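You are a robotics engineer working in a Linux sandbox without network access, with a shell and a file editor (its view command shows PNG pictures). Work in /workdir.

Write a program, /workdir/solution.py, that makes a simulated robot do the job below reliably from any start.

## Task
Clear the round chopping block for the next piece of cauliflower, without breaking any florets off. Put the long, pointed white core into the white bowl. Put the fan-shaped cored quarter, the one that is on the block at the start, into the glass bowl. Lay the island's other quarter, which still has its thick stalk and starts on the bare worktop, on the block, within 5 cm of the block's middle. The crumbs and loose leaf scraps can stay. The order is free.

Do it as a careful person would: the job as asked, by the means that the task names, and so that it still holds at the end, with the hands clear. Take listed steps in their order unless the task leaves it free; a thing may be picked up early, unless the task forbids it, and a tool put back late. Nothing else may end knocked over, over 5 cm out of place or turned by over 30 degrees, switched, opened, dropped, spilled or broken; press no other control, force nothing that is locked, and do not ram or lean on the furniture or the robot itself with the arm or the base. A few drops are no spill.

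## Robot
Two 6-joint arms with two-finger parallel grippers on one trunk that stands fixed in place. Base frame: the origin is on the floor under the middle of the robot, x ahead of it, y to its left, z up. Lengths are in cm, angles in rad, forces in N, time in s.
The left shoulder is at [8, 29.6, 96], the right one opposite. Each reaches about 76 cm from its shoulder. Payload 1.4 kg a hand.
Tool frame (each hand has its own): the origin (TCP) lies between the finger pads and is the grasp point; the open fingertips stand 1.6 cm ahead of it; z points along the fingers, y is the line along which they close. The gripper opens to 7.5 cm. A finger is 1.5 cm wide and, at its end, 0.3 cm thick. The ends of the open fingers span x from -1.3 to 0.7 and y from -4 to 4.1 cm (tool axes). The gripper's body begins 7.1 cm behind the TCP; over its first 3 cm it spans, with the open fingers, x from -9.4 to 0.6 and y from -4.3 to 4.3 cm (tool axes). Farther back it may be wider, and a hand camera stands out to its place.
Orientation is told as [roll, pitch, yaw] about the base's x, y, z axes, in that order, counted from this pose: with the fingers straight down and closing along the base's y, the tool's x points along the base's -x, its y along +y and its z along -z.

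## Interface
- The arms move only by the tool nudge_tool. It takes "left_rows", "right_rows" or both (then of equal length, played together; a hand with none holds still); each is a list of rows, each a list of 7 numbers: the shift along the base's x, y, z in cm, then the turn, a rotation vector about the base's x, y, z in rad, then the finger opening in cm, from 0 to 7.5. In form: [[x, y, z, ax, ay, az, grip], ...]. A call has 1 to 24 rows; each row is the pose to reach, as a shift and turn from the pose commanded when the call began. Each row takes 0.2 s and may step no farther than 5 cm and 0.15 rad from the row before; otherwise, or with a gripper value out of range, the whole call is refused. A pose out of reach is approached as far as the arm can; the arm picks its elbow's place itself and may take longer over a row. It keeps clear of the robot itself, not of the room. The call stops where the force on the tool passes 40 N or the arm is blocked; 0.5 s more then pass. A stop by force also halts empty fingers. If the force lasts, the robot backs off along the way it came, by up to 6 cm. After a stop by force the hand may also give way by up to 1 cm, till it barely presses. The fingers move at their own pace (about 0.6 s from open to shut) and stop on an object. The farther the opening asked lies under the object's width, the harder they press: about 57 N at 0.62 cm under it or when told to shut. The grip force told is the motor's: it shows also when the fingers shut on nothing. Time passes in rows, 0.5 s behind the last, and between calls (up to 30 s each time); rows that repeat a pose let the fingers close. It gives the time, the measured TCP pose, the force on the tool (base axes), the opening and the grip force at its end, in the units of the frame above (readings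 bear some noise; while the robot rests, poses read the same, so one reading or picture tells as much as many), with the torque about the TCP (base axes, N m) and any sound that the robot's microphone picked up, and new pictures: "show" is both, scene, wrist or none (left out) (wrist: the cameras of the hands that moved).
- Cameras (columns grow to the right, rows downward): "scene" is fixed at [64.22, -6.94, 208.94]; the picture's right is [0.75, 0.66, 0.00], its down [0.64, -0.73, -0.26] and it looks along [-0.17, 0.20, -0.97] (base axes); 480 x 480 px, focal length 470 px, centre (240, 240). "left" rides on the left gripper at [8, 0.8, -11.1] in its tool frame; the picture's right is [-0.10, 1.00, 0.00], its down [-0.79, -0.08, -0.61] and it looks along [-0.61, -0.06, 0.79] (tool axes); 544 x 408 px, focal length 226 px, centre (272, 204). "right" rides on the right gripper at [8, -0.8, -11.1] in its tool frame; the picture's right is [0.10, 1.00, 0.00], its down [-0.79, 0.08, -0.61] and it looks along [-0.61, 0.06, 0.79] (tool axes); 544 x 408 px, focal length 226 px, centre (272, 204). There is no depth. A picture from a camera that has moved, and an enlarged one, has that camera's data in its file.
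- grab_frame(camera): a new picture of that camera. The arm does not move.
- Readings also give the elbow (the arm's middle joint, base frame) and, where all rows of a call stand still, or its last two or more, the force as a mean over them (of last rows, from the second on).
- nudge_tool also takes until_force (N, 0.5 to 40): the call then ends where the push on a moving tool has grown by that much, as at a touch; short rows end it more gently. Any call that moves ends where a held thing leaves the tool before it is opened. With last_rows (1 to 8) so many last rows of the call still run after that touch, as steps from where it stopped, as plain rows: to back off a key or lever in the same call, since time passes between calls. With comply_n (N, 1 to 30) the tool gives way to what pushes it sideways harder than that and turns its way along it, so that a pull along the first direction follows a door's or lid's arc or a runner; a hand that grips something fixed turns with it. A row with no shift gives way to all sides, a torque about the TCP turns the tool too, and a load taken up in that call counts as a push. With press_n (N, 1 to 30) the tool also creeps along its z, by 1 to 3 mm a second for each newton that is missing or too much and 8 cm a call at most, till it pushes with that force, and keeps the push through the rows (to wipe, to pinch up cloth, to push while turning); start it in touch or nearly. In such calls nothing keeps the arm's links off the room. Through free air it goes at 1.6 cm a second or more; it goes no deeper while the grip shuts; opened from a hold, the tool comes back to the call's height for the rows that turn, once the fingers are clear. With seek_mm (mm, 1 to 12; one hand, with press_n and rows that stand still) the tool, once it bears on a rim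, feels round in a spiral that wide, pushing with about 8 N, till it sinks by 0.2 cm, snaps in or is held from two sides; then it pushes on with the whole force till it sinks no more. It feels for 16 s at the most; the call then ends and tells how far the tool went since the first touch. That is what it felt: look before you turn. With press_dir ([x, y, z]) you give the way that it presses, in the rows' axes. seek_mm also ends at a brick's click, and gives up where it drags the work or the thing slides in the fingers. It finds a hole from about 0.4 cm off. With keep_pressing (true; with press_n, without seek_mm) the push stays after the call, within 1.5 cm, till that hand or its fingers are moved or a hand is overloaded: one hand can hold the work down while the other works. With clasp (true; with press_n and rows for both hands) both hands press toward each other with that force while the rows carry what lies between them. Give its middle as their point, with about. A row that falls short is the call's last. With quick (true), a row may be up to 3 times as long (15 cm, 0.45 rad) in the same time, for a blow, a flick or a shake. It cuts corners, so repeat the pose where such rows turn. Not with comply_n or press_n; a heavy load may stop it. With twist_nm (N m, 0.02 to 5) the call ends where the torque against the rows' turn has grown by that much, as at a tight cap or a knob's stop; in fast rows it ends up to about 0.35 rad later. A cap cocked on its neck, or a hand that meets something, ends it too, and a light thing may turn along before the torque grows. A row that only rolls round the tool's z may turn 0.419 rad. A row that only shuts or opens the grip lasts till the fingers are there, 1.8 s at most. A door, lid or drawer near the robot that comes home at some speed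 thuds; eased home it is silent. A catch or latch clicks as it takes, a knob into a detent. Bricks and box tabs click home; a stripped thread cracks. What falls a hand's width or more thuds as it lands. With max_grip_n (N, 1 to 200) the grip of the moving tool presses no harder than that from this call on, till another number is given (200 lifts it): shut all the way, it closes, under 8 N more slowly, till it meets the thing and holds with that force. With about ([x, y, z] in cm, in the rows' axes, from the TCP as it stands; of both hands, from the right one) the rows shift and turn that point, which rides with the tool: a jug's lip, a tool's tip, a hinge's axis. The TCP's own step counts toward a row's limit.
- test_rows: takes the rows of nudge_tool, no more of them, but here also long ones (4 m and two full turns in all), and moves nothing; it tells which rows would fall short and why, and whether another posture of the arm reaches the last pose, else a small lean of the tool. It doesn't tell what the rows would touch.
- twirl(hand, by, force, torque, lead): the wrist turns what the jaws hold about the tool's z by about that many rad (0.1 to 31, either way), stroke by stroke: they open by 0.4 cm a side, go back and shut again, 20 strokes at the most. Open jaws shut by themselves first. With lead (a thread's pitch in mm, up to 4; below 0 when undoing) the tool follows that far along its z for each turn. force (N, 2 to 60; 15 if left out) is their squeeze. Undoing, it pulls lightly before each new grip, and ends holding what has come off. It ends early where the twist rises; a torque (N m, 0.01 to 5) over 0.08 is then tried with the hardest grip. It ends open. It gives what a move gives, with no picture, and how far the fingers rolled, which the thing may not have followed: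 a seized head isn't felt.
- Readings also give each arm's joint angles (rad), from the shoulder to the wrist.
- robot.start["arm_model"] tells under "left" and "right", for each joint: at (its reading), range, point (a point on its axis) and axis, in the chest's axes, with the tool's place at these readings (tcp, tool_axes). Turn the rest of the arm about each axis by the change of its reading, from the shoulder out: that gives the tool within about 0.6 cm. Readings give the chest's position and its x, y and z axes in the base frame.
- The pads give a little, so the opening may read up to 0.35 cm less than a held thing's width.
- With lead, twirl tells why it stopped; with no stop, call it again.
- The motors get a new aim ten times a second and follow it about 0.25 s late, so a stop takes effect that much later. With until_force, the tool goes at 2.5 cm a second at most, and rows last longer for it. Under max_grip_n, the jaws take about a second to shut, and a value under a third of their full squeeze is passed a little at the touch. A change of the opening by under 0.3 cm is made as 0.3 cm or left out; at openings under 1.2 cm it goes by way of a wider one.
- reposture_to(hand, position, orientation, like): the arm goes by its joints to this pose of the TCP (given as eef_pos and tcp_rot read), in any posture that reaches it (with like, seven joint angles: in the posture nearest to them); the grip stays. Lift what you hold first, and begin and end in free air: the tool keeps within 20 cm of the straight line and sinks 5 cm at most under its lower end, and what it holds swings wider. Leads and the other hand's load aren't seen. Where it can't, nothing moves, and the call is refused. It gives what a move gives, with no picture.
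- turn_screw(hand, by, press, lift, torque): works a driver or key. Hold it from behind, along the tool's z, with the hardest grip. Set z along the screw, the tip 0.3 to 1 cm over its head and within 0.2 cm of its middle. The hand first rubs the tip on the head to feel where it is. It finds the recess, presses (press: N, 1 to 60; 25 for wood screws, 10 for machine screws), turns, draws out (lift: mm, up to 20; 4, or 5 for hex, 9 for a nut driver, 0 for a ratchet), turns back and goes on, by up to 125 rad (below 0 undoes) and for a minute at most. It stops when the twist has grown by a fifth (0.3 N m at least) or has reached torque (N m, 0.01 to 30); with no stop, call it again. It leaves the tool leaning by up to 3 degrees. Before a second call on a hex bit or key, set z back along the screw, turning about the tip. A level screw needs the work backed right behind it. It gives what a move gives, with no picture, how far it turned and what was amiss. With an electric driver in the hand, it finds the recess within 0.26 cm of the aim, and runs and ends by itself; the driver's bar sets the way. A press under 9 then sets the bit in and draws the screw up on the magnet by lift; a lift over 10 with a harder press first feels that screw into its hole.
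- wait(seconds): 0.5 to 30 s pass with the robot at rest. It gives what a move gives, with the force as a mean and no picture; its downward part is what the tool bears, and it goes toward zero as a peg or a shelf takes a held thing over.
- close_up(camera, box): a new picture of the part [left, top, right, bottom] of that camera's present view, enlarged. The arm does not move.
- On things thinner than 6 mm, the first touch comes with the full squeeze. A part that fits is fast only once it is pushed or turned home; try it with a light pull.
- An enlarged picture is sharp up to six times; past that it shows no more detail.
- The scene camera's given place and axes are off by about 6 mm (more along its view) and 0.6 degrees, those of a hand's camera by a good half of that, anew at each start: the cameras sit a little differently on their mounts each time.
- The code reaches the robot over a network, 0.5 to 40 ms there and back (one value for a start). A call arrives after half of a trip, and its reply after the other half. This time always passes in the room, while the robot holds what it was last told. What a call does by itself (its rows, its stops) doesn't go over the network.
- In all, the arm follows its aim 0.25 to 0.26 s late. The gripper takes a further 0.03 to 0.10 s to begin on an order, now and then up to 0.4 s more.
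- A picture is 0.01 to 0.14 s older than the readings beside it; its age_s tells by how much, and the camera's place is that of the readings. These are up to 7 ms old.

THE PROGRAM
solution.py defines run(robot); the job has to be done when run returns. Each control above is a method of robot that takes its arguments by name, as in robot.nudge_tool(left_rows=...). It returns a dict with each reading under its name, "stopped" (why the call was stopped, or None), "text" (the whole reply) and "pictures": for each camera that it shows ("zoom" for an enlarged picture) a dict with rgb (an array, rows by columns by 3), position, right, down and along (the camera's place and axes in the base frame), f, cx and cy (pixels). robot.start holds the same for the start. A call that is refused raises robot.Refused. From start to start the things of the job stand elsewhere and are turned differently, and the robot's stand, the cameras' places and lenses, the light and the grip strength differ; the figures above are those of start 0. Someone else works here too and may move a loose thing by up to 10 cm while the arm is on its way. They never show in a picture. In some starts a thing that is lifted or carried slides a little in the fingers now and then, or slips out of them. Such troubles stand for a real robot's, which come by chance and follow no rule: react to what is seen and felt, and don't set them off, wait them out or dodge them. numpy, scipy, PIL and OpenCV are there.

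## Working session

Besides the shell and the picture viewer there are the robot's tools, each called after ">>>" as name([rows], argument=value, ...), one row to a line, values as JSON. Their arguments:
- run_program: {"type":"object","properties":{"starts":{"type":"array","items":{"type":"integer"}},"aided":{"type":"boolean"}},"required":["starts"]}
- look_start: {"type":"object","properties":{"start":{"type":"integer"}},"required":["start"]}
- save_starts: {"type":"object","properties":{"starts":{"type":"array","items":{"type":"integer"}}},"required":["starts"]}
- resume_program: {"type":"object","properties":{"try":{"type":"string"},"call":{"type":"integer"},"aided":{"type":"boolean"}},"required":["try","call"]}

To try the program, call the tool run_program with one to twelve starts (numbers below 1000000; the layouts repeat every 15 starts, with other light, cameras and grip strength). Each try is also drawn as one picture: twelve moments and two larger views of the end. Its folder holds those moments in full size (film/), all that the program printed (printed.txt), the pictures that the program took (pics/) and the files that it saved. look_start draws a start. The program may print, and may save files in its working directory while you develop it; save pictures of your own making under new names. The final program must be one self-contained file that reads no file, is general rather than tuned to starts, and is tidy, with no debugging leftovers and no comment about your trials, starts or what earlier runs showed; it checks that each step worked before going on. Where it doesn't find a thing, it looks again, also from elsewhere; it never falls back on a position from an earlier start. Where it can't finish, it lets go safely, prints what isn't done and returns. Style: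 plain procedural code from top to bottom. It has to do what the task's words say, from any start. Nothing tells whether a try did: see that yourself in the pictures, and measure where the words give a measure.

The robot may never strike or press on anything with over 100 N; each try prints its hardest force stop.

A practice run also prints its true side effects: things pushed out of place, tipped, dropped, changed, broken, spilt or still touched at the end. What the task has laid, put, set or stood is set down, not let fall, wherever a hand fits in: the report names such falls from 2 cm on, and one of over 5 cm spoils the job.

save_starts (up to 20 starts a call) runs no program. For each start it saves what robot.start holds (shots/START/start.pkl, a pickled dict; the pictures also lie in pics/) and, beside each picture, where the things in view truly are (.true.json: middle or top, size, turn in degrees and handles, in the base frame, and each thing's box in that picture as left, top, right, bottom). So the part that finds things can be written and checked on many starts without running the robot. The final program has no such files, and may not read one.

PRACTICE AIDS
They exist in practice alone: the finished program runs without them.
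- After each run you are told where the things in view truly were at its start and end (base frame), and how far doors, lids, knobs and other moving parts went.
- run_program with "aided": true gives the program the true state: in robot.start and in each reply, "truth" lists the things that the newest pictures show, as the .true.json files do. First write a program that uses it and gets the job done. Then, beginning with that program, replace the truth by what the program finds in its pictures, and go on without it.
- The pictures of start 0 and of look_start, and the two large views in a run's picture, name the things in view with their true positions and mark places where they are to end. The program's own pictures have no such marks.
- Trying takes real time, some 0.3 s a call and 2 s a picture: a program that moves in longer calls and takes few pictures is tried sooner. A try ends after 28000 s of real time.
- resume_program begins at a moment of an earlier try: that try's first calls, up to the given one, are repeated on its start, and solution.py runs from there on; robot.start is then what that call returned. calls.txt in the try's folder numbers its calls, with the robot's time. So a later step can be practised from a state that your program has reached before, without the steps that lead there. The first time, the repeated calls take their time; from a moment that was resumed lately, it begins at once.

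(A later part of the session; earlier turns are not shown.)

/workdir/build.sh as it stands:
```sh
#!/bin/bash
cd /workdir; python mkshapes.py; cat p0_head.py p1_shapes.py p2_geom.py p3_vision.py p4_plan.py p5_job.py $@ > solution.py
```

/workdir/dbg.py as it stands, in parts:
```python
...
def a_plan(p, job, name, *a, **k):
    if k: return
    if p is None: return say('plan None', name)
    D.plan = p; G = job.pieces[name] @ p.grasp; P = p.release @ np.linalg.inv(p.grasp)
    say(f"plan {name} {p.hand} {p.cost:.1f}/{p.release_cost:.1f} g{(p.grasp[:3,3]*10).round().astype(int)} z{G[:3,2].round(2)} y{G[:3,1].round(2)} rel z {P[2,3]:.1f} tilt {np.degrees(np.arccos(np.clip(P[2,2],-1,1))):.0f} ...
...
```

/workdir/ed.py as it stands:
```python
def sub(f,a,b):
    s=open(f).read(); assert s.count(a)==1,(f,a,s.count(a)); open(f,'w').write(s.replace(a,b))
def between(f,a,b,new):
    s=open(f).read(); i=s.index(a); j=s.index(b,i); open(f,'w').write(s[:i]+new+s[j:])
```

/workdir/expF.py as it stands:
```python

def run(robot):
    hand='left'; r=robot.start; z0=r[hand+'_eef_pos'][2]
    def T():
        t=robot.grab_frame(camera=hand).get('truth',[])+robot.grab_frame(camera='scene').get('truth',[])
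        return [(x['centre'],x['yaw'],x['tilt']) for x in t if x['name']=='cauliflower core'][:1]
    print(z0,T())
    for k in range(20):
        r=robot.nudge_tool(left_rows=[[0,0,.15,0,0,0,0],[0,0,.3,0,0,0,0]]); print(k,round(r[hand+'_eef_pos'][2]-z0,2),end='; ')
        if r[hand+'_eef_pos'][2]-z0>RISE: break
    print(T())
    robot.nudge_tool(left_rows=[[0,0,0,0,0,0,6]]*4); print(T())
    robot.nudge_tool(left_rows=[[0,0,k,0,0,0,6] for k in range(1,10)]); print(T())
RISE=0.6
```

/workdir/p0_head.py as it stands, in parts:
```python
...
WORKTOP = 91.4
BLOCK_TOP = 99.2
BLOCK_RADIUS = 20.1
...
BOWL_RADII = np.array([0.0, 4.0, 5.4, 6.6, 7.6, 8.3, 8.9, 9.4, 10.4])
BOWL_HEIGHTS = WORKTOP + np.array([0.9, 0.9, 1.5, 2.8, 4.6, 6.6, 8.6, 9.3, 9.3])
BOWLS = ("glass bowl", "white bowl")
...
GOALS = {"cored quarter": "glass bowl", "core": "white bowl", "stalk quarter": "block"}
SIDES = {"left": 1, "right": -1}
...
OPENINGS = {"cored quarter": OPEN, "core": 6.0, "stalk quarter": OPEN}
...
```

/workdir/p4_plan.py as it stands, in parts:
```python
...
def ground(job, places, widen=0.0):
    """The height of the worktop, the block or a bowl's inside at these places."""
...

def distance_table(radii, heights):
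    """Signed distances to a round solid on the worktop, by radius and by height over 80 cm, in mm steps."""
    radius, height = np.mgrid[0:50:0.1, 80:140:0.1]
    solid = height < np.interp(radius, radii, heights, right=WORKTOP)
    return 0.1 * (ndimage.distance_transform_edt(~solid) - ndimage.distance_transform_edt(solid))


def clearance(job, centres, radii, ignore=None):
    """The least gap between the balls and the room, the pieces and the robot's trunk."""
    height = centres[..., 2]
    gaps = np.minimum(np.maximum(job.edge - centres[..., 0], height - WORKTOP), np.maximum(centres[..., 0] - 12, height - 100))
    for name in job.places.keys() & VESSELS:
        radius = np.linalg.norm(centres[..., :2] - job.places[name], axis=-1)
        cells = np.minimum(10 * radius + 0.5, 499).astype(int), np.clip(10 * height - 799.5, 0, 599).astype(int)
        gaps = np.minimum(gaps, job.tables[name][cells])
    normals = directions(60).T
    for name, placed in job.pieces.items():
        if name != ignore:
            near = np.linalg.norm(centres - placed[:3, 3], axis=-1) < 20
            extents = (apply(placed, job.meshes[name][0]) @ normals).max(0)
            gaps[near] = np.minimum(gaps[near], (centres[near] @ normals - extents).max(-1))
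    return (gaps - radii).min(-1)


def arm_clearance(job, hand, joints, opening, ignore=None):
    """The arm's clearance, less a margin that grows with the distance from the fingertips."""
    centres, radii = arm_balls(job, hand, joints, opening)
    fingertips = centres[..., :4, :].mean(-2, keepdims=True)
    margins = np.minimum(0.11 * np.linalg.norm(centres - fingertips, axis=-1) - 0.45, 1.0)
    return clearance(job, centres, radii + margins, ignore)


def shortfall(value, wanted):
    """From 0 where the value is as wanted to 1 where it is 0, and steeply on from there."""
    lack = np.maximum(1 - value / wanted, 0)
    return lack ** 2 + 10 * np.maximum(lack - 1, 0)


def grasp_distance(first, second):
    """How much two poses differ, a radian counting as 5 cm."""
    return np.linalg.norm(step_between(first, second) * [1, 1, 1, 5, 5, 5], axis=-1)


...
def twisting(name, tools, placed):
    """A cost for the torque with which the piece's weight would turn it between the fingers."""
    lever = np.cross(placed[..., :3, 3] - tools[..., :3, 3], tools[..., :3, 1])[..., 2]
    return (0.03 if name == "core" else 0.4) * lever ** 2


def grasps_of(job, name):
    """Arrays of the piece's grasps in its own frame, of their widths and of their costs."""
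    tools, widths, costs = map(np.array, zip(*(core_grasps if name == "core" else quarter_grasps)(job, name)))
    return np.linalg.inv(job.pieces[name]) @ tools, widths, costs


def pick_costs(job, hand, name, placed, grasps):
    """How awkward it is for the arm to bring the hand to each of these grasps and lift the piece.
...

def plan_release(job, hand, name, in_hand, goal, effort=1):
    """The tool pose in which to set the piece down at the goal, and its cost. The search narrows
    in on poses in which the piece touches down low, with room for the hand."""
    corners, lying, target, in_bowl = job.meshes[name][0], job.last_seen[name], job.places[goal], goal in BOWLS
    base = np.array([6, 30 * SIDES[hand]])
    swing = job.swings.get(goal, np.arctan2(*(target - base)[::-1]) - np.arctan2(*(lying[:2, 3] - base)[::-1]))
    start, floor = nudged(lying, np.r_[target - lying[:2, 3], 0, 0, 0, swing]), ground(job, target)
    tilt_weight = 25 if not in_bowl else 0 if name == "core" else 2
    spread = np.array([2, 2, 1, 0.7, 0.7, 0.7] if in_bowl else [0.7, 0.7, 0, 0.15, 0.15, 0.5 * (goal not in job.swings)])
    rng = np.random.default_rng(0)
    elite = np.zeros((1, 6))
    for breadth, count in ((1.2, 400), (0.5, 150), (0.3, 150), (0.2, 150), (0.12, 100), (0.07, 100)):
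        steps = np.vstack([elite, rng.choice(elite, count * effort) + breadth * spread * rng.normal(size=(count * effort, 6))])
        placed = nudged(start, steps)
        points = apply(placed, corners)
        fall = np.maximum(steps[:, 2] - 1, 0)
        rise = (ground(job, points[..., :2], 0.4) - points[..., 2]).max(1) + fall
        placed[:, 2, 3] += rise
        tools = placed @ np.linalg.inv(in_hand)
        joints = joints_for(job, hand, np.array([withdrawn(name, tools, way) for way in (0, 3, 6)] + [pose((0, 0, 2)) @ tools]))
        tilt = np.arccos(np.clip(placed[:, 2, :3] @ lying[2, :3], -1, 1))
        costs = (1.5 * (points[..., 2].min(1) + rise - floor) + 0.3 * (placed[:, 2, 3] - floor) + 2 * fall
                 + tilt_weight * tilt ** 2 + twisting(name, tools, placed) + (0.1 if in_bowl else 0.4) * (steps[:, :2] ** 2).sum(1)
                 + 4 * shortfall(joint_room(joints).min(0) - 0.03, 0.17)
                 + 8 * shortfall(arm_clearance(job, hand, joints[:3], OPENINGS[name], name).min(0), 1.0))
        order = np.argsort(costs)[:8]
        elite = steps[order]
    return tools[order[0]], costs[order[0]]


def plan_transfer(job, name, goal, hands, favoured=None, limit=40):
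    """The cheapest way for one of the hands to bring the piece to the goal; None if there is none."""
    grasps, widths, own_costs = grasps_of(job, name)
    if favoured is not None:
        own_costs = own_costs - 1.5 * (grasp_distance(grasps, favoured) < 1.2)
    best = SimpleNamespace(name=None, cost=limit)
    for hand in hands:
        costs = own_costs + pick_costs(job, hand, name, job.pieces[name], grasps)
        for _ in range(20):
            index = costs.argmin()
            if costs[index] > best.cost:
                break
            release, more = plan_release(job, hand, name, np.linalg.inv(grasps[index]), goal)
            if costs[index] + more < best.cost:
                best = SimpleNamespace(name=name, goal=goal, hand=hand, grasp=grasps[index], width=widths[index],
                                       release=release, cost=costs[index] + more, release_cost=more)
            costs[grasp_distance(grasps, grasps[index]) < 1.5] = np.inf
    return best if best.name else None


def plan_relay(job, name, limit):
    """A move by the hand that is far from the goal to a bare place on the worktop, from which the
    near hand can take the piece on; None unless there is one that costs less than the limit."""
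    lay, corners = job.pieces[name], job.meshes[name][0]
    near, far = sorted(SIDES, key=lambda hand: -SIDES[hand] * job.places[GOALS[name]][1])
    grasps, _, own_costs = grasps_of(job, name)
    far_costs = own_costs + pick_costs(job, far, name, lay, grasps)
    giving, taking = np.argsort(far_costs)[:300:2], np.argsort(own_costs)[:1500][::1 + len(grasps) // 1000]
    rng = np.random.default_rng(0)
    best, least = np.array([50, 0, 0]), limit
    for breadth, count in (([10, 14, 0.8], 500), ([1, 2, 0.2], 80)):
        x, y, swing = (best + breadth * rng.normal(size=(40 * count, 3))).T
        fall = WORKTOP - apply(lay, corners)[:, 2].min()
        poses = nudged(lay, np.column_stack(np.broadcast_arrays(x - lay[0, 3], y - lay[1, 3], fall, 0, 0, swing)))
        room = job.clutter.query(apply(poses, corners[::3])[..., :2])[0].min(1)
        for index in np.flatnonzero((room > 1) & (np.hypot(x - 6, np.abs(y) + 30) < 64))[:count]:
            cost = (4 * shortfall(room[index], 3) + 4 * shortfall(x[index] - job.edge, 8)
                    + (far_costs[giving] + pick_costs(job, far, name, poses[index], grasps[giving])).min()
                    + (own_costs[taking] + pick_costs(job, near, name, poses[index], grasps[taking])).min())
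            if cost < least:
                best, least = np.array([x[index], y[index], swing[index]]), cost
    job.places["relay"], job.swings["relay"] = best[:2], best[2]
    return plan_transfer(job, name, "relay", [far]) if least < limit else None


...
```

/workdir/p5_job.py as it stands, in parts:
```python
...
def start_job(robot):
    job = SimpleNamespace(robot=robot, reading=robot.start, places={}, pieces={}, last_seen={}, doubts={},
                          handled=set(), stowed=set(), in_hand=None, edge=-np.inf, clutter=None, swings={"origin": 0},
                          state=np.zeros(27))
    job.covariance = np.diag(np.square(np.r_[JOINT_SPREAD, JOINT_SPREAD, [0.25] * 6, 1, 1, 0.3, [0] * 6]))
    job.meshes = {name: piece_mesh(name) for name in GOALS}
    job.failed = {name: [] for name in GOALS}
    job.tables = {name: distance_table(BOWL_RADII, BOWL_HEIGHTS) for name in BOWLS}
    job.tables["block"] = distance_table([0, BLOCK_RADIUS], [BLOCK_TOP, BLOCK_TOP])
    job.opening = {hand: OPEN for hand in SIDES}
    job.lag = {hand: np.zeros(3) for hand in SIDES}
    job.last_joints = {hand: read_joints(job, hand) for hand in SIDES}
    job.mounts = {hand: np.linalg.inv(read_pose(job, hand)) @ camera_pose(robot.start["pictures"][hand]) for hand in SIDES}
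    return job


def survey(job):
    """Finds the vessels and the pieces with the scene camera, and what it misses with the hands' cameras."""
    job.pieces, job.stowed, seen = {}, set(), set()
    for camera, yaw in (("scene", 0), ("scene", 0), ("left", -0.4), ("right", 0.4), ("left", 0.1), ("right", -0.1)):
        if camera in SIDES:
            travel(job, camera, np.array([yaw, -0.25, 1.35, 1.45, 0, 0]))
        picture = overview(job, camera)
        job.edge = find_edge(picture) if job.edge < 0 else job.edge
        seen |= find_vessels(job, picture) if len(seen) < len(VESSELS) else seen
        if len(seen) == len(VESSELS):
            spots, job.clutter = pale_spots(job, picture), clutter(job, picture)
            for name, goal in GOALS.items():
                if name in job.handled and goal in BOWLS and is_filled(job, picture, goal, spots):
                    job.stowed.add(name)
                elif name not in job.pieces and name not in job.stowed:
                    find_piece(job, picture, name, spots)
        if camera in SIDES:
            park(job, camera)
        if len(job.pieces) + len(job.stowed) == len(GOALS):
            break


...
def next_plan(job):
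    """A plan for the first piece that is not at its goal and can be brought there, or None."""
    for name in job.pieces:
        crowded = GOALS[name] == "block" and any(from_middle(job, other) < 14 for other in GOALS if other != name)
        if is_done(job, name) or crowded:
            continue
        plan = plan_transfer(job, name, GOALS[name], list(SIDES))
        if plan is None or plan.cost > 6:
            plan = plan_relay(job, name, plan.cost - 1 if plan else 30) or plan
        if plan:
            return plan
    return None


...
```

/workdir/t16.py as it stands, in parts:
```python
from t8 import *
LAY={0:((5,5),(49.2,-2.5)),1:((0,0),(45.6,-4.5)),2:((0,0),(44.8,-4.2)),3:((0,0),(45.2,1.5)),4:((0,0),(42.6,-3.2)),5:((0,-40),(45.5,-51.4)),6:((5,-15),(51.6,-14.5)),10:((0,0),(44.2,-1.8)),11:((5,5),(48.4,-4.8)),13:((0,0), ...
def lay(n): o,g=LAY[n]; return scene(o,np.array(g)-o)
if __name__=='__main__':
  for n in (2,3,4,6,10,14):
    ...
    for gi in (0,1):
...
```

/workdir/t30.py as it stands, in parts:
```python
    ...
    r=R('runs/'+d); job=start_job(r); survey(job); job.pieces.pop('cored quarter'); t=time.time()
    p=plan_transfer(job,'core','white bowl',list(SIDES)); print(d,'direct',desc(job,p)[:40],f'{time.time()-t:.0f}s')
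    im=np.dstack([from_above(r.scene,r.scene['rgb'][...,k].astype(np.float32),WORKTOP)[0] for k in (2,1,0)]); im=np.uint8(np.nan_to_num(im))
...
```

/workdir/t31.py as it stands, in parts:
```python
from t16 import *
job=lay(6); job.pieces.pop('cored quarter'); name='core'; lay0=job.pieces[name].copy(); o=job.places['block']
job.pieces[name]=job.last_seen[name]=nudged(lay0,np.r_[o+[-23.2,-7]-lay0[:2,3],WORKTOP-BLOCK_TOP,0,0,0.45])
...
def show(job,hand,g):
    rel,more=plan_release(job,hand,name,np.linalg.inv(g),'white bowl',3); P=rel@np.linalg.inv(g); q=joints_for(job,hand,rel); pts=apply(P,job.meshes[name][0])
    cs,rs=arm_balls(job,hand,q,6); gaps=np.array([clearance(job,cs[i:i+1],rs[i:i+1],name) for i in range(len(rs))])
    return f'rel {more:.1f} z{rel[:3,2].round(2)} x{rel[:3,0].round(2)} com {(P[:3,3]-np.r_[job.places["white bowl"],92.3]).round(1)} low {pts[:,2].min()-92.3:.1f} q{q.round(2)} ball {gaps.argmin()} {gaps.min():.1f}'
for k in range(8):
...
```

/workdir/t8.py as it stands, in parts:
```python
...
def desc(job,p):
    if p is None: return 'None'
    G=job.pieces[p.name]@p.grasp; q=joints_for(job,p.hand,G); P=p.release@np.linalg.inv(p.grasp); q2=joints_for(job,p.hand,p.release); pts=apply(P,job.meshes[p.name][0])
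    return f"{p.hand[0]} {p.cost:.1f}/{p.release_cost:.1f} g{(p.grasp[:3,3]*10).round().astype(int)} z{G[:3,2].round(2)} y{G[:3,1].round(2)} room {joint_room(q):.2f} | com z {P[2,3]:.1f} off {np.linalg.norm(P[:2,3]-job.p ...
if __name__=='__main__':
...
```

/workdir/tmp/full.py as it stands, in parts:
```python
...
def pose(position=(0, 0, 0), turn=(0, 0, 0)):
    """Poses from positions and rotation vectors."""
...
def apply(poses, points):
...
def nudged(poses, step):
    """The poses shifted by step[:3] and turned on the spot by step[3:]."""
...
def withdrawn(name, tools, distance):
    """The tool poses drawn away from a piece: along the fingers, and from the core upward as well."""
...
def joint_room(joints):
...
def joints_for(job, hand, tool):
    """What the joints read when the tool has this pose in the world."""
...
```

>>> resume_program(try="021_start45", call=95, aided=true)

```text
start 45: the program ran to its end; ended at 134 s after 17 calls; force stops 0; side effects: none; picture: runs/022_start45/film.png
truly, at the start (base frame, cm): cauliflower core middle [61.2, 49.8, 102.0], turned 90.0 degrees; white bowl middle [75.0, 13.0, 95.9], turned 90.0 degrees; cored cauliflower quarter middle [60.4, 31.8, 105.4], turned 90.0 degrees; glass bowl middle [49.2, -2.5, 96.1], turned 74.0 degrees; cauliflower quarter middle [45.0, 23.9, 98.4], turned -90.0 degrees; chopping block top [65.0, 45.0, 99.2], turned 90.0 degrees; cauliflower floret middle [42.3, 26.0, 94.0], turned -90.0 degrees; cauliflower floret middle [42.2, 22.4, 94.4], turned -90.0 degrees; cauliflower floret middle [42.8, 21.0, 96.5], turned -90.0 degrees; cauliflower floret middle [44.6, 29.4, 95.1], turned -90.0 degrees; cauliflower floret middle [47.3, 26.4, 93.9], turned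 -90.0 degrees; cauliflower floret middle [47.8, 22.6, 94.2], turned -90.0 degrees; cauliflower floret middle [47.6, 21.4, 96.4], turned -90.0 degrees; cauliflower leaf middle [47.7, 20.2, 96.7], turned -90.0 degrees; green leaf scrap middle [53.8, 37.9, 99.7], turned 90.0 degrees; small leaf scrap middle [54.2, 42.6, 99.5], turned 90.0 degrees
truly, at the end (base frame, cm): cauliflower core middle [74.8, 13.4, 95.7], turned 105.0 degrees; white bowl middle [75.0, 13.0, 95.9], turned 90.0 degrees; cored cauliflower quarter middle [49.8, -0.4, 98.8], turned 20.0 degrees; glass bowl middle [49.4, -2.5, 96.1], turned 72.0 degrees; cauliflower quarter middle [45.0, 23.9, 98.4], turned -90.0 degrees; chopping block top [65.0, 45.0, 99.2], turned 90.0 degrees; cauliflower floret middle [53.7, -0.4, 96.6], turned 20.0 degrees; cauliflower floret middle [50.5, 3.1, 98.9], turned 20.0 degrees; pale leaf rib middle [61.8, 39.3, 99.8], turned 90.0 degrees; cauliflower floret middle [49.4, 2.3, 96.0], turned 20.0 degrees; cauliflower floret middle [52.6, -2.4, 94.9], turned 20.0 degrees; cauliflower floret middle [47.6, 21.4, 96.4], turned -90.0 degrees; cauliflower floret middle [47.8, 22.6, 94.2], turned -90.0 degrees; green leaf scrap middle [53.8, 37.9, 99.7], turned 90.0 degrees; cauliflower floret middle [46.5, -0.4, 95.8], turned 20.0 degrees; cauliflower floret middle [48.9, -4.2, 94.8], turned 20.0 degrees
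truly, parts that move: west island top drawer slides from 0 (shut) to 420 (open) mm: 0 at the start, 0 to 0 on the way, 0 at the end
99.07 [([74.4, 14.7, 97.6], 98.0, 74)]
0 0.03; 1 0.06; 2 0.1; 3 0.09; 4 0.19; 5 0.42; 6 0.66; [([74.0, 14.8, 98.2], 104.0, 72)]
[([74.8, 13.4, 95.7], 105.0, 3)]
[([74.8, 13.4, 95.7], 105.0, 3)]
```

```bash
cd /workdir && sed -i 's/^RISE=.*/RISE=1.5/' expF.py && ./build.sh expF.py
```

```text
(no output)
```

>>> resume_program(try="021_start45", call=95, aided=true)

```text
start 45: the program ran to its end; ended at 137 s after 21 calls; force stops 0; side effects: cauliflower core was let fall 3 cm into its place; picture: runs/023_start45/film.png
truly, at the start (base frame, cm): cauliflower core middle [61.2, 49.8, 102.0], turned 90.0 degrees; white bowl middle [75.0, 13.0, 95.9], turned 90.0 degrees; cored cauliflower quarter middle [60.4, 31.8, 105.4], turned 90.0 degrees; glass bowl middle [49.2, -2.5, 96.1], turned 74.0 degrees; cauliflower quarter middle [45.0, 23.9, 98.4], turned -90.0 degrees; chopping block top [65.0, 45.0, 99.2], turned 90.0 degrees; cauliflower floret middle [42.3, 26.0, 94.0], turned -90.0 degrees; cauliflower floret middle [42.2, 22.4, 94.4], turned -90.0 degrees; cauliflower floret middle [42.8, 21.0, 96.5], turned -90.0 degrees; cauliflower floret middle [44.6, 29.4, 95.1], turned -90.0 degrees; cauliflower floret middle [47.3, 26.4, 93.9], turned -90.0 degrees; cauliflower floret middle [47.8, 22.6, 94.2], turned -90.0 degrees; cauliflower floret middle [47.6, 21.4, 96.4], turned -90.0 degrees; cauliflower leaf middle [47.7, 20.2, 96.7], turned -90.0 degrees; green leaf scrap middle [53.8, 37.9, 99.7], turned 90.0 degrees; small leaf scrap middle [54.2, 42.6, 99.5], turned 90.0 degrees
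truly, at the end (base frame, cm): cauliflower core middle [74.5, 13.1, 95.6], turned 82.0 degrees; white bowl middle [75.0, 13.0, 95.9], turned 90.0 degrees; cored cauliflower quarter middle [49.8, -0.4, 98.8], turned 20.0 degrees; glass bowl middle [49.4, -2.5, 96.1], turned 72.0 degrees; cauliflower quarter middle [45.0, 23.9, 98.4], turned -90.0 degrees; chopping block top [65.0, 45.0, 99.2], turned 90.0 degrees; cauliflower floret middle [53.7, -0.4, 96.6], turned 20.0 degrees; cauliflower floret middle [50.5, 3.1, 98.9], turned 20.0 degrees; pale leaf rib middle [61.8, 39.3, 99.8], turned 90.0 degrees; cauliflower floret middle [49.4, 2.3, 96.0], turned 20.0 degrees; cauliflower floret middle [52.6, -2.4, 94.9], turned 20.0 degrees; cauliflower floret middle [47.6, 21.4, 96.4], turned -90.0 degrees; cauliflower floret middle [47.8, 22.6, 94.2], turned -90.0 degrees; green leaf scrap middle [53.8, 37.9, 99.7], turned 90.0 degrees; cauliflower floret middle [46.5, -0.4, 95.8], turned 20.0 degrees; cauliflower floret middle [48.9, -4.2, 94.8], turned 20.0 degrees
99.07 [([74.4, 14.7, 97.6], 98.0, 74)]
0 0.03; 1 0.06; 2 0.1; 3 0.09; 4 0.19; 5 0.42; 6 0.66; 7 0.87; 8 1.11; 9 1.45; 10 1.63; [([73.9, 14.8, 99.2], 105.0, 71)]
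[([74.4, 13.1, 95.6], 82.0, 4)]
[([74.5, 13.1, 95.6], 82.0, 3)]
```

```bash
cd /workdir
python - <<'E'
from ed import *
between('p4_plan.py','def distance_table','def clearance','''def distance_table(radii, heights, foot):
    """Signed distances to a round solid on the worktop, by radius and by height over 80 cm, in mm steps.
    Its top has this profile, and its side narrows down to the radius of its foot."""
    radius, height = np.mgrid[0:50:0.1, 80:140:0.1]
    side = radii[-1] - (radii[-1] - foot) * ((heights[-1] - height) / (heights[-1] - WORKTOP))
    solid = (height < np.interp(radius, radii, heights, right=WORKTOP)) & (radius < side) | (height < WORKTOP)
    return 0.1 * (ndimage.distance_transform_edt(~solid) - ndimage.distance_transform_edt(solid))


''')
sub('p5_job.py','distance_table(BOWL_RADII, BOWL_HEIGHTS)','distance_table(BOWL_RADII, BOWL_HEIGHTS, 7)')
sub('p5_job.py','[BLOCK_TOP, BLOCK_TOP])','[BLOCK_TOP, BLOCK_TOP], BLOCK_RADIUS)')
E
./build.sh; cat > t32.py <<'E'
from t16 import *
src=open('p4_plan.py').read(); src=src[src.index('def plan_release'):src.index('def plan_transfer')]
job=lay(6); job.pieces.pop('cored quarter'); name='core'; lay0=job.pieces[name].copy(); o=job.places['block']
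job.pieces[name]=job.last_seen[name]=nudged(lay0,np.r_[o+[-23.2,-7]-lay0[:2,3],WORKTOP-BLOCK_TOP,0,0,0.45])
G,w,own=grasps_of(job,name); gs=[]
for hand in SIDES:
    c=own+pick_costs(job,hand,name,job.pieces[name],G)
    for k in range(3): i=c.argmin(); gs.append((hand,G[i])); c[grasp_distance(G,G[i])<1.5]=np.inf
old='((1.2, 400), (0.5, 150), (0.3, 150), (0.2, 150), (0.12, 100), (0.07, 100))'
for label,sched,el in (('old',old,8),('long','zip(np.geomspace(0.5,0.04,12),[150]*12)',8),('wide+long','zip(np.r_[1.2,np.geomspace(0.5,0.04,12)],[600]+[200]*12)',12),('huge','zip(np.r_[1.2,np.geomspace(0.6,0.03,25)],[3000]+[600]*25)',30)):
    ns=dict(vars(solution)); exec(src.replace(old,sched).replace('[:8]',f'[:{el}]'),ns); t=time.time(); out=[]
    for hand,g in gs:
        rel,more=ns['plan_release'](job,hand,name,np.linalg.inv(g),'white bowl'); P=rel@np.linalg.inv(g); out.append(f'{hand[0]} {more:.1f} T{apply(P,np.array([[-.3,1.7,1.3]]))[0,2]:.1f}')
        if label=='huge': print(rel[:3,2].round(2),rel[:3,0].round(2),(P[:3,3]-np.r_[job.places["white bowl"],92.3]).round(1),(apply(P,job.meshes[name][0])[:,2].min()-92.3).round(1),g[:3,2].round(2))
    print(label,*out,f'{(time.time()-t)/6:.1f}s')
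E
python t32.py
```

```text
old l 17.0 T101.2 l 20.3 T103.9 l 11.2 T102.4 r 13.0 T100.9 r 13.4 T103.7 r 12.4 T102.2 0.1s
long l 24.7 T103.6 l 122.1 T98.3 l 123.0 T101.5 r 9.2 T100.9 r 17.7 T104.2 r 7.9 T100.6 0.1s
wide+long l 9.5 T100.7 l 19.7 T103.8 l 9.9 T101.9 r 8.6 T100.0 r 12.3 T103.5 r 6.1 T99.5 0.3s
[ 0.9  -0.43 -0.09] [-0.16 -0.11 -0.98] [-3.6  2.3  9.2] 1.8 [ 0.23 -0.3  -0.93]
[ 0.86 -0.48 -0.17] [-0.16  0.07 -0.98] [-4.6  1.7  8.1] 0.6 [ 0.35  0.   -0.94]
[ 0.89 -0.46 -0.01] [-0.13 -0.22 -0.97] [-3.4  1.4 10.3] 3.5 [ 0.2  -0.56 -0.8 ]
[ 0.86  0.49 -0.13] [ 0.13 -0.46 -0.88] [ 2.7 -2.2  8.5] 1.3 [ 0.46  0.05 -0.89]
[ 0.83  0.31 -0.45] [-0.44 -0.12 -0.89] [-3.7 -0.9  8.9] 4.5 [ 0.47  0.25 -0.85]
[ 0.59  0.79 -0.16] [-0.05 -0.17 -0.98] [-2.7 -2.3  8. ] 0.7 [ 0.59 -0.18 -0.79]
huge l 7.6 T100.4 l 5.9 T99.0 l 9.8 T101.9 r 6.7 T99.3 r 11.5 T103.3 r 5.0 T99.2 1.3s
```

```bash
cd /workdir && python - <<'E'
from ed import *
between('p4_plan.py','def plan_release','def plan_transfer','''def minimise(costs_of, spread, count, rounds):
    """Differential evolution from a cloud of this spread. Returns the best vector and its cost."""
    rng = np.random.default_rng(0)
    crowd = spread * rng.normal(size=(8 * count, len(spread)))
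    costs = costs_of(crowd)
    for _ in range(rounds):
        order = np.argsort(costs)[:count]
        crowd, costs = crowd[order], costs[order]
        towards = rng.choice(crowd[:count // 4], count) - crowd
        trials = crowd + rng.uniform(0.2, 0.9, (count, 1)) * (towards + rng.permutation(crowd) - rng.permutation(crowd))
        new_costs = costs_of(trials)
        better = new_costs < costs
        crowd[better], costs[better] = trials[better], new_costs[better]
    return crowd[costs.argmin()], costs.min()


def plan_release(job, hand, name, in_hand, goal, effort=1):
    """The tool pose in which to set the piece down at the goal, and its cost: the piece is to
    touch down low, with room for the hand."""
    corners, lying, target, in_bowl = job.meshes[name][0], job.last_seen[name], job.places[goal], goal in BOWLS
    base = np.array([6, 30 * SIDES[hand]])
    swing = job.swings.get(goal, np.arctan2(*(target - base)[::-1]) - np.arctan2(*(lying[:2, 3] - base)[::-1]))
    start, floor = nudged(lying, np.r_[target - lying[:2, 3], 0, 0, 0, swing]), ground(job, target)
    tilt_weight = 25 if not in_bowl else 0 if name == "core" else 2

    def set_down(steps):
        placed = nudged(start, steps)
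        points, fall = apply(placed, corners), np.maximum(steps[:, 2] - 1, 0)
        rise = (ground(job, points[..., :2], 0.4) - points[..., 2]).max(1) + fall
        placed[:, 2, 3] += rise
        return placed, placed @ np.linalg.inv(in_hand), points[..., 2].min(1) + rise, fall

    def costs_of(steps):
        placed, tools, bottom, fall = set_down(steps)
        on_the_way = [withdrawn(name, tools, way) for way in (0, 3, 6)] + [pose((0, 0, 2)) @ tools]
        joints = joints_for(job, hand, np.array(on_the_way))
        tilt = np.arccos(np.clip(placed[:, 2, :3] @ lying[2, :3], -1, 1))
        return (1.5 * (bottom - floor) + 0.3 * (placed[:, 2, 3] - floor) + 4 * fall + tilt_weight * tilt ** 2
                + twisting(name, tools, placed) + (0.1 if in_bowl else 0.4) * (steps[:, :2] ** 2).sum(1)
                + 4 * shortfall(joint_room(joints).min(0) - 0.03, 0.17)
                + 8 * shortfall(arm_clearance(job, hand, joints[:3], OPENINGS[name], name).min(0), 1.0))

    spread = [2.5, 2.5, 1, 0.9, 0.9, 0.9] if in_bowl else [0.7, 0.7, 0, 0.15, 0.15, 0.6 * (goal not in job.swings)]
    step, cost = minimise(costs_of, np.array(spread), 80 * effort, 50 if in_bowl else 15)
    return set_down(step[None])[1][0], cost


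''')
s=open('t32.py').read(); s=s[:s.index("old='")]+'''
for eff in (1,2,4):
    t=time.time(); out=[]
    for hand,g in gs:
        rel,more=plan_release(job,hand,name,np.linalg.inv(g),'white bowl',eff); P=rel@np.linalg.inv(g); out.append(f'{hand[0]} {more:.1f} T{apply(P,np.array([[-.3,1.7,1.3]]))[0,2]:.1f}')
        if eff==4: print(rel[:3,2].round(2),rel[:3,0].round(2),(P[:3,3]-np.r_[job.places["white bowl"],92.3]).round(1),(apply(P,job.meshes[name][0])[:,2].min()-92.3).round(1),g[:3,2].round(2))
    print(eff,*out,f'{(time.time()-t)/6:.1f}s')
'''
open('t32.py','w').write(s)
E
./build.sh; python t32.py
```

```text
1 l 7.6 T100.4 l 5.9 T98.9 l 10.0 T102.0 r 8.1 T100.4 r 11.5 T103.3 r 5.8 T99.4 0.4s
2 l 7.6 T100.4 l 5.9 T98.9 l 10.1 T102.0 r 7.5 T99.3 r 11.5 T103.3 r 6.0 T99.6 0.7s
[ 0.88 -0.46 -0.1 ] [-0.16 -0.1  -0.98] [-3.9  1.9  9.2] 1.9 [ 0.23 -0.3  -0.93]
[ 0.87 -0.47 -0.17] [-0.16  0.07 -0.98] [-4.4  2.1  8.1] 0.6 [ 0.35  0.   -0.94]
[ 0.9  -0.43 -0.01] [-0.11 -0.22 -0.97] [-3.3  1.9 10.3] 3.6 [ 0.2  -0.56 -0.8 ]
[ 0.91  0.15 -0.39] [-0.33 -0.31 -0.89] [-4.6 -1.3  9.3] 1.9 [ 0.46  0.05 -0.89]
[ 0.83  0.31 -0.45] [-0.44 -0.13 -0.89] [-3.7 -0.9  8.9] 4.5 [ 0.47  0.25 -0.85]
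[ 0.67  0.72 -0.18] [ 0.05 -0.29 -0.96] [-2.6 -3.3  8.6] 1.2 [ 0.59 -0.18 -0.79]
4 l 7.6 T100.5 l 5.9 T99.0 l 9.9 T102.0 r 8.0 T100.4 r 11.4 T103.3 r 6.3 T99.8 1.4s
```

```bash
cd /workdir && sed -i 's/desc(job,p)\[:40\]/desc(job,p)/' t30.py && sed -i 's/ y{G\[:3,1\].round(2)}//; s/ w {p.width:.1f}//' t8.py && (python t30.py 021_start51 021_start59 021_start45 > tmp/o1.txt & python t30.py 020_start44 020_start36 021_start50 021_start48 > tmp/o2.txt; wait; cat tmp/o1.txt tmp/o2.txt)
```

```text
021_start51 direct l 8.0/5.9 g[-12 -13  10] z[ 0.56 -0.01 -0.83] room 0.59 | com z 100.4 off 4.9 tilt 82 low 0.6 fall 0.2 room 0.28 gap 0.9 9s
  relay [-23.12993643  -7.37631837] 0.529791696862892 l 2.9/1.4 g[-11 -10  10] z[ 0.45 -0.4  -0.8 ] room 0.37 | com z 93.8 off 41.4 tilt 9 low -0.9 fall 0.0 room 0.96 gap 0.9 54s
  then l 6.8/6.5 g[ -8 -14   5] z[ 0.3   0.18 -0.94] room 0.48 | com z 100.3 off 5.5 tilt 88 low 0.5 fall 0.2 room 0.28 gap 0.8
021_start59 direct l 13.0/12.1 g[-10 -11   9] z[ 0.46 -0.15 -0.88] room 0.38 | com z 102.0 off 7.1 tilt 93 low 2.5 fall 0.7 room 0.27 gap 0.8 14s
  relay [-23.55744761  -5.52269406] 0.29711418225255953 l 1.9/1.2 g[-8 -7  8] z[ 0.29 -0.56 -0.77] room 0.44 | com z 93.7 off 42.8 tilt 8 low -0.9 fall 0.0 room 0.94 gap 0.9 77s
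  then r 2.9/2.0 g[ -8 -16   6] z[ 0.26  0.27 -0.93] room 0.19 | com z 99.0 off 0.2 tilt 65 low 0.0 fall 0.0 room 0.34 gap 1.0
021_start45 direct l 3.3/2.2 g[-10 -17  10] z[ 0.41  0.44 -0.8 ] room 0.37 | com z 99.3 off 0.2 tilt 100 low 0.0 fall 0.0 room 0.44 gap 1.0 2s
020_start44 direct r 7.2/2.0 g[-11 -24  10] z[ 0.46  0.49 -0.74] room 0.09 | com z 98.8 off 0.3 tilt 66 low 0.0 fall 0.0 room 0.35 gap 1.0 15s
  relay [-22.39470381  -7.39845146] 0.41541121316756313 l 1.9/1.3 g[-8 -7  8] z[ 0.29 -0.56 -0.77] room 0.47 | com z 93.8 off 40.5 tilt 8 low -0.9 fall 0.0 room 0.90 gap 0.9 59s
  then r 2.3/2.0 g[ -8 -14   6] z[ 0.32  0.15 -0.94] room 0.21 | com z 98.9 off 0.1 tilt 57 low 0.0 fall 0.0 room 0.34 gap 1.0
020_start36 direct l 7.4/5.7 g[-10 -12   9] z[ 0.46 -0.05 -0.89] room 0.33 | com z 100.4 off 4.6 tilt 82 low 0.6 fall 0.2 room 0.28 gap 0.9 11s
  relay [-23.28857983  -5.99078079] 0.43662111460460995 l 2.9/1.4 g[-11 -10  10] z[ 0.45 -0.4  -0.8 ] room 0.39 | com z 93.8 off 42.4 tilt 9 low -0.9 fall 0.0 room 0.91 gap 0.9 46s
  then l 6.4/6.1 g[ -8 -14   6] z[ 0.32  0.15 -0.94] room 0.56 | com z 100.2 off 5.3 tilt 88 low 0.4 fall 0.2 room 0.29 gap 0.8
021_start50 direct r 3.6/2.0 g[-10 -18   9] z[ 0.37  0.47 -0.8 ] room 0.21 | com z 98.9 off 0.1 tilt 70 low 0.0 fall 0.0 room 0.34 gap 1.0 11s
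021_start48 direct l 2.7/2.1 g[ -9 -16   8] z[ 0.34  0.29 -0.89] room 0.39 | com z 99.3 off 0.2 tilt 76 low 0.0 fall 0.0 room 0.33 gap 1.0 3s
```

```bash
cd /workdir && python - <<'E'
from ed import *
sub('p4_plan.py','''    return plan_transfer(job, name, "relay", [far]) if least < limit else None
''','''    plan = plan_transfer(job, name, "relay", [far], limit=limit) if least < limit else None
    if plan is None:
        return None
    job.pieces[name] = job.last_seen[name] = plan.release @ np.linalg.inv(plan.grasp)
    onward = plan_transfer(job, name, GOALS[name], [near], limit=limit - plan.cost)
    job.pieces[name] = job.last_seen[name] = lay
    return plan if onward else None
''')
sub('p4_plan.py','None unless there is one that costs less than the limit.','None unless both moves together cost less than the limit.')
sub('p5_job.py','plan.cost - 1 if plan else 30','plan.cost if plan else 30')
sub('p5_job.py','''                    job.stowed.add(name)
                elif name not in job.pieces and name not in job.stowed:''','''                    job.stowed.add(name)
                    job.pieces[name] = pose(np.r_[job.places[goal], WORKTOP + 5.5])
                elif name not in job.pieces:''')
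sub('p5_job.py','len(job.pieces) + len(job.stowed) == len(GOALS)','len(job.pieces) == len(GOALS)')
sub('dbg.py',"    if k: return\n","    if k: return\n")
E
./build.sh dbg.py; python -c "import solution"
```

```text
(no output)
```

>>> run_program(starts=[74,66,89,81], aided=true)

```text
start 74: the program ran to its end; ended at 259 s after 157 calls; force stops 0; side effects: none; picture: runs/024_start74/film.png
truly, at the start (base frame, cm): cauliflower core middle [56.2, 14.8, 102.0], turned 90.0 degrees; white bowl middle [70.0, -22.0, 95.9], turned 90.0 degrees; cored cauliflower quarter middle [55.4, -3.2, 105.4], turned 90.0 degrees; glass bowl middle [45.0, -33.2, 96.1], turned 158.0 degrees; cauliflower quarter middle [40.0, -11.1, 98.4], turned -90.0 degrees; chopping block top [60.0, 10.0, 99.2], turned 90.0 degrees; cauliflower floret middle [37.8, -14.0, 96.5], turned -90.0 degrees; cauliflower leaf middle [42.7, -14.8, 96.7], turned -90.0 degrees; cauliflower floret middle [37.2, -12.6, 94.4], turned -90.0 degrees; cauliflower floret middle [42.6, -13.6, 96.4], turned -90.0 degrees; cauliflower floret middle [42.8, -12.4, 94.2], turned -90.0 degrees; cauliflower floret middle [37.3, -9.0, 94.0], turned -90.0 degrees; east island top drawer middle [55.2, 35.0, 76.2], slid to 0.0 (shut 0.0, open 42.0); cauliflower floret middle [42.3, -8.6, 93.9], turned -90.0 degrees; sheet pan middle [66.4, 42.8, 92.6], turned 72.0 degrees
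truly, at the end (base frame, cm): cauliflower core middle [37.2, 3.8, 94.2], turned 122.0 degrees; white bowl middle [70.0, -22.0, 95.9], turned 90.0 degrees; cored cauliflower quarter middle [43.8, -33.1, 98.3], turned 59.0 degrees; glass bowl middle [45.0, -33.2, 96.1], turned 158.0 degrees; cauliflower quarter middle [60.9, 10.2, 106.2], turned -89.0 degrees; chopping block top [60.1, 10.0, 99.2], turned 90.0 degrees; cauliflower floret middle [43.4, -38.8, 98.8], turned 59.0 degrees; cauliflower floret middle [41.3, -36.4, 96.4], turned 59.0 degrees; cauliflower floret middle [42.1, -30.3, 97.0], turned 59.0 degrees; cauliflower floret middle [41.8, -32.7, 94.9], turned 59.0 degrees; cauliflower floret middle [45.7, -38.0, 96.2], turned 59.0 degrees; cauliflower floret middle [47.3, -34.5, 94.8], turned 59.0 degrees; cauliflower floret middle [46.8, -31.7, 95.3], turned 59.0 degrees
truly, parts that move: east island top drawer slides from 0 (shut) to 420 (open) mm: 0 at the start, 0 to 0 on the way, 0 at the end

start 66: the program ran to its end; ended at 250 s after 148 calls; force stops 0; side effects: none; picture: runs/024_start66/film.png
truly, at the start (base frame, cm): cauliflower core middle [61.2, 29.8, 102.0], turned 90.0 degrees; white bowl middle [75.0, -7.0, 95.9], turned 90.0 degrees; cored cauliflower quarter middle [60.4, 11.8, 105.4], turned 90.0 degrees; glass bowl middle [51.6, -14.5, 96.1], turned 7.0 degrees; cauliflower quarter middle [45.0, 3.9, 98.4], turned -90.0 degrees; chopping block top [65.0, 25.0, 99.2], turned 90.0 degrees; cauliflower floret middle [44.6, 9.4, 95.1], turned -90.0 degrees; small leaf scrap middle [54.2, 22.6, 99.5], turned 90.0 degrees; cauliflower floret middle [42.3, 6.0, 94.0], turned -90.0 degrees;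 green leaf scrap middle [53.8, 17.9, 99.7], turned 90.0 degrees; cauliflower floret middle [47.3, 6.4, 93.9], turned -90.0 degrees; cauliflower floret middle [42.2, 2.4, 94.4], turned -90.0 degrees; cauliflower floret middle [47.8, 2.6, 94.2], turned -90.0 degrees; cauliflower floret middle [42.8, 1.0, 96.5], turned -90.0 degrees; cauliflower floret middle [47.6, 1.4, 96.4], turned -90.0 degrees; cauliflower leaf middle [47.7, 0.2, 96.7], turned -90.0 degrees
truly, at the end (base frame, cm): cauliflower core middle [74.4, -7.2, 95.7], turned 137.0 degrees; white bowl middle [75.0, -7.0, 95.9], turned 90.0 degrees; cored cauliflower quarter middle [50.3, -15.6, 98.1], turned 130.0 degrees; glass bowl middle [51.5, -14.6, 96.1], turned 7.0 degrees; cauliflower quarter middle [65.2, 25.3, 106.2], turned -89.0 degrees; small leaf scrap middle [54.2, 22.6, 99.5], turned 90.0 degrees; cauliflower floret middle [47.0, -16.2, 97.1], turned 130.0 degrees; cauliflower crumb middle [61.2, 36.4, 99.3], turned 90.0 degrees; green leaf scrap middle [53.8, 17.9, 99.7], turned 90.0 degrees; cauliflower floret middle [49.0, -16.8, 94.7], turned 130.0 degrees; cauliflower floret middle [52.4, -18.6, 95.5], turned 130.0 degrees
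truly, parts that move: west island top drawer slides from 0 (shut) to 420 (open) mm: 0 at the start, 0 to 0 on the way, 0 at the end

start 89: the program ran to its end; ended at 255 s after 162 calls; force stops 0; side effects: none; picture: runs/024_start89/film.png
truly, at the start (base frame, cm): cauliflower core middle [56.2, 14.8, 102.0], turned 90.0 degrees; white bowl middle [70.0, -22.0, 95.9], turned 90.0 degrees; cored cauliflower quarter middle [55.4, -3.2, 105.4], turned 90.0 degrees; glass bowl middle [45.0, -33.2, 96.1], turned 158.0 degrees; cauliflower quarter middle [40.0, -11.1, 98.4], turned -90.0 degrees; chopping block top [60.0, 10.0, 99.2], turned 90.0 degrees; cauliflower floret middle [37.8, -14.0, 96.5], turned -90.0 degrees; cauliflower leaf middle [42.7, -14.8, 96.7], turned -90.0 degrees; cauliflower floret middle [37.2, -12.6, 94.4], turned -90.0 degrees; cauliflower floret middle [42.6, -13.6, 96.4], turned -90.0 degrees; cauliflower floret middle [42.8, -12.4, 94.2], turned -90.0 degrees; cauliflower floret middle [37.3, -9.0, 94.0], turned -90.0 degrees; east island top drawer middle [55.2, 35.0, 76.2], slid to 0.0 (shut 0.0, open 42.0); cauliflower floret middle [42.3, -8.6, 93.9], turned -90.0 degrees; sheet pan middle [66.4, 42.8, 92.6], turned 72.0 degrees
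truly, at the end (base frame, cm): cauliflower core middle [37.2, 4.7, 94.2], turned 121.0 degrees; white bowl middle [70.0, -22.0, 95.9], turned 90.0 degrees; cored cauliflower quarter middle [43.6, -33.8, 98.6], turned 118.0 degrees; glass bowl middle [45.3, -33.1, 96.1], turned 158.0 degrees; cauliflower quarter middle [61.1, 9.4, 106.2], turned -96.0 degrees; chopping block top [60.2, 10.1, 99.2], turned 90.0 degrees; cauliflower floret middle [40.1, -33.6, 98.3], turned 118.0 degrees; cauliflower floret middle [41.3, -34.8, 95.6], turned 118.0 degrees; cauliflower floret middle [44.3, -37.3, 95.8], turned 118.0 degrees; cauliflower floret middle [43.2, -30.1, 96.1], turned 118.0 degrees; cauliflower floret middle [48.1, -37.0, 97.3], turned 118.0 degrees; cauliflower floret middle [45.6, -31.0, 94.7], turned 118.0 degrees; cauliflower floret middle [47.9, -34.3, 95.0], turned 118.0 degrees; cauliflower leaf middle [44.2, -28.3, 94.7], turned 118.0 degrees
truly, parts that move: east island top drawer slides from 0 (shut) to 420 (open) mm: 0 at the start, 0 to 0 on the way, 0 at the end

start 81: the program ran to its end; ended at 252 s after 162 calls; force stops 0; side effects: none; picture: runs/024_start81/film.png
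truly, at the start (base frame, cm): cauliflower core middle [61.2, 29.8, 102.0], turned 90.0 degrees; white bowl middle [75.0, -7.0, 95.9], turned 90.0 degrees; cored cauliflower quarter middle [60.4, 11.8, 105.4], turned 90.0 degrees; glass bowl middle [51.6, -14.5, 96.1], turned 7.0 degrees; cauliflower quarter middle [45.0, 3.9, 98.4], turned -90.0 degrees; chopping block top [65.0, 25.0, 99.2], turned 90.0 degrees; cauliflower floret middle [44.6, 9.4, 95.1], turned -90.0 degrees; small leaf scrap middle [54.2, 22.6, 99.5], turned 90.0 degrees; cauliflower floret middle [42.3, 6.0, 94.0], turned -90.0 degrees; green leaf scrap middle [53.8, 17.9, 99.7], turned 90.0 degrees; cauliflower floret middle [47.3, 6.4, 93.9], turned -90.0 degrees; cauliflower floret middle [42.2, 2.4, 94.4], turned -90.0 degrees; cauliflower floret middle [47.8, 2.6, 94.2], turned -90.0 degrees; cauliflower floret middle [42.8, 1.0, 96.5], turned -90.0 degrees; cauliflower floret middle [47.6, 1.4, 96.4], turned -90.0 degrees; cauliflower floret middle [57.5, 13.6, 104.6], turned 90.0 degrees
truly, at the end (base frame, cm): cauliflower core middle [74.6, -6.7, 95.7], turned 90.0 degrees; white bowl middle [75.0, -7.0, 95.9], turned 89.0 degrees; cored cauliflower quarter middle [50.5, -14.9, 98.2], turned 81.0 degrees; glass bowl middle [51.8, -14.6, 96.1], turned 6.0 degrees; cauliflower quarter middle [65.0, 25.5, 106.2], turned -74.0 degrees; chopping block top [65.0, 25.0, 99.2], turned 90.0 degrees; small leaf scrap middle [54.2, 22.6, 99.5], turned 90.0 degrees; cauliflower floret middle [52.3, -20.3, 98.5], turned 81.0 degrees; cauliflower crumb middle [61.2, 36.4, 99.3], turned 90.0 degrees; cauliflower floret middle [49.5, -18.8, 96.1], turned 81.0 degrees; green leaf scrap middle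 [53.8, 17.9, 99.7], turned 90.0 degrees; cauliflower floret middle [48.5, -15.1, 94.9], turned 81.0 degrees; cauliflower floret middle [63.1, 30.5, 102.8], turned -74.0 degrees; cauliflower floret middle [47.9, -12.9, 97.0], turned 81.0 degrees
truly, parts that move: west island top drawer slides from 0 (shut) to 420 (open) mm: 0 at the start, 0 to 0 on the way, 0 at the end
```

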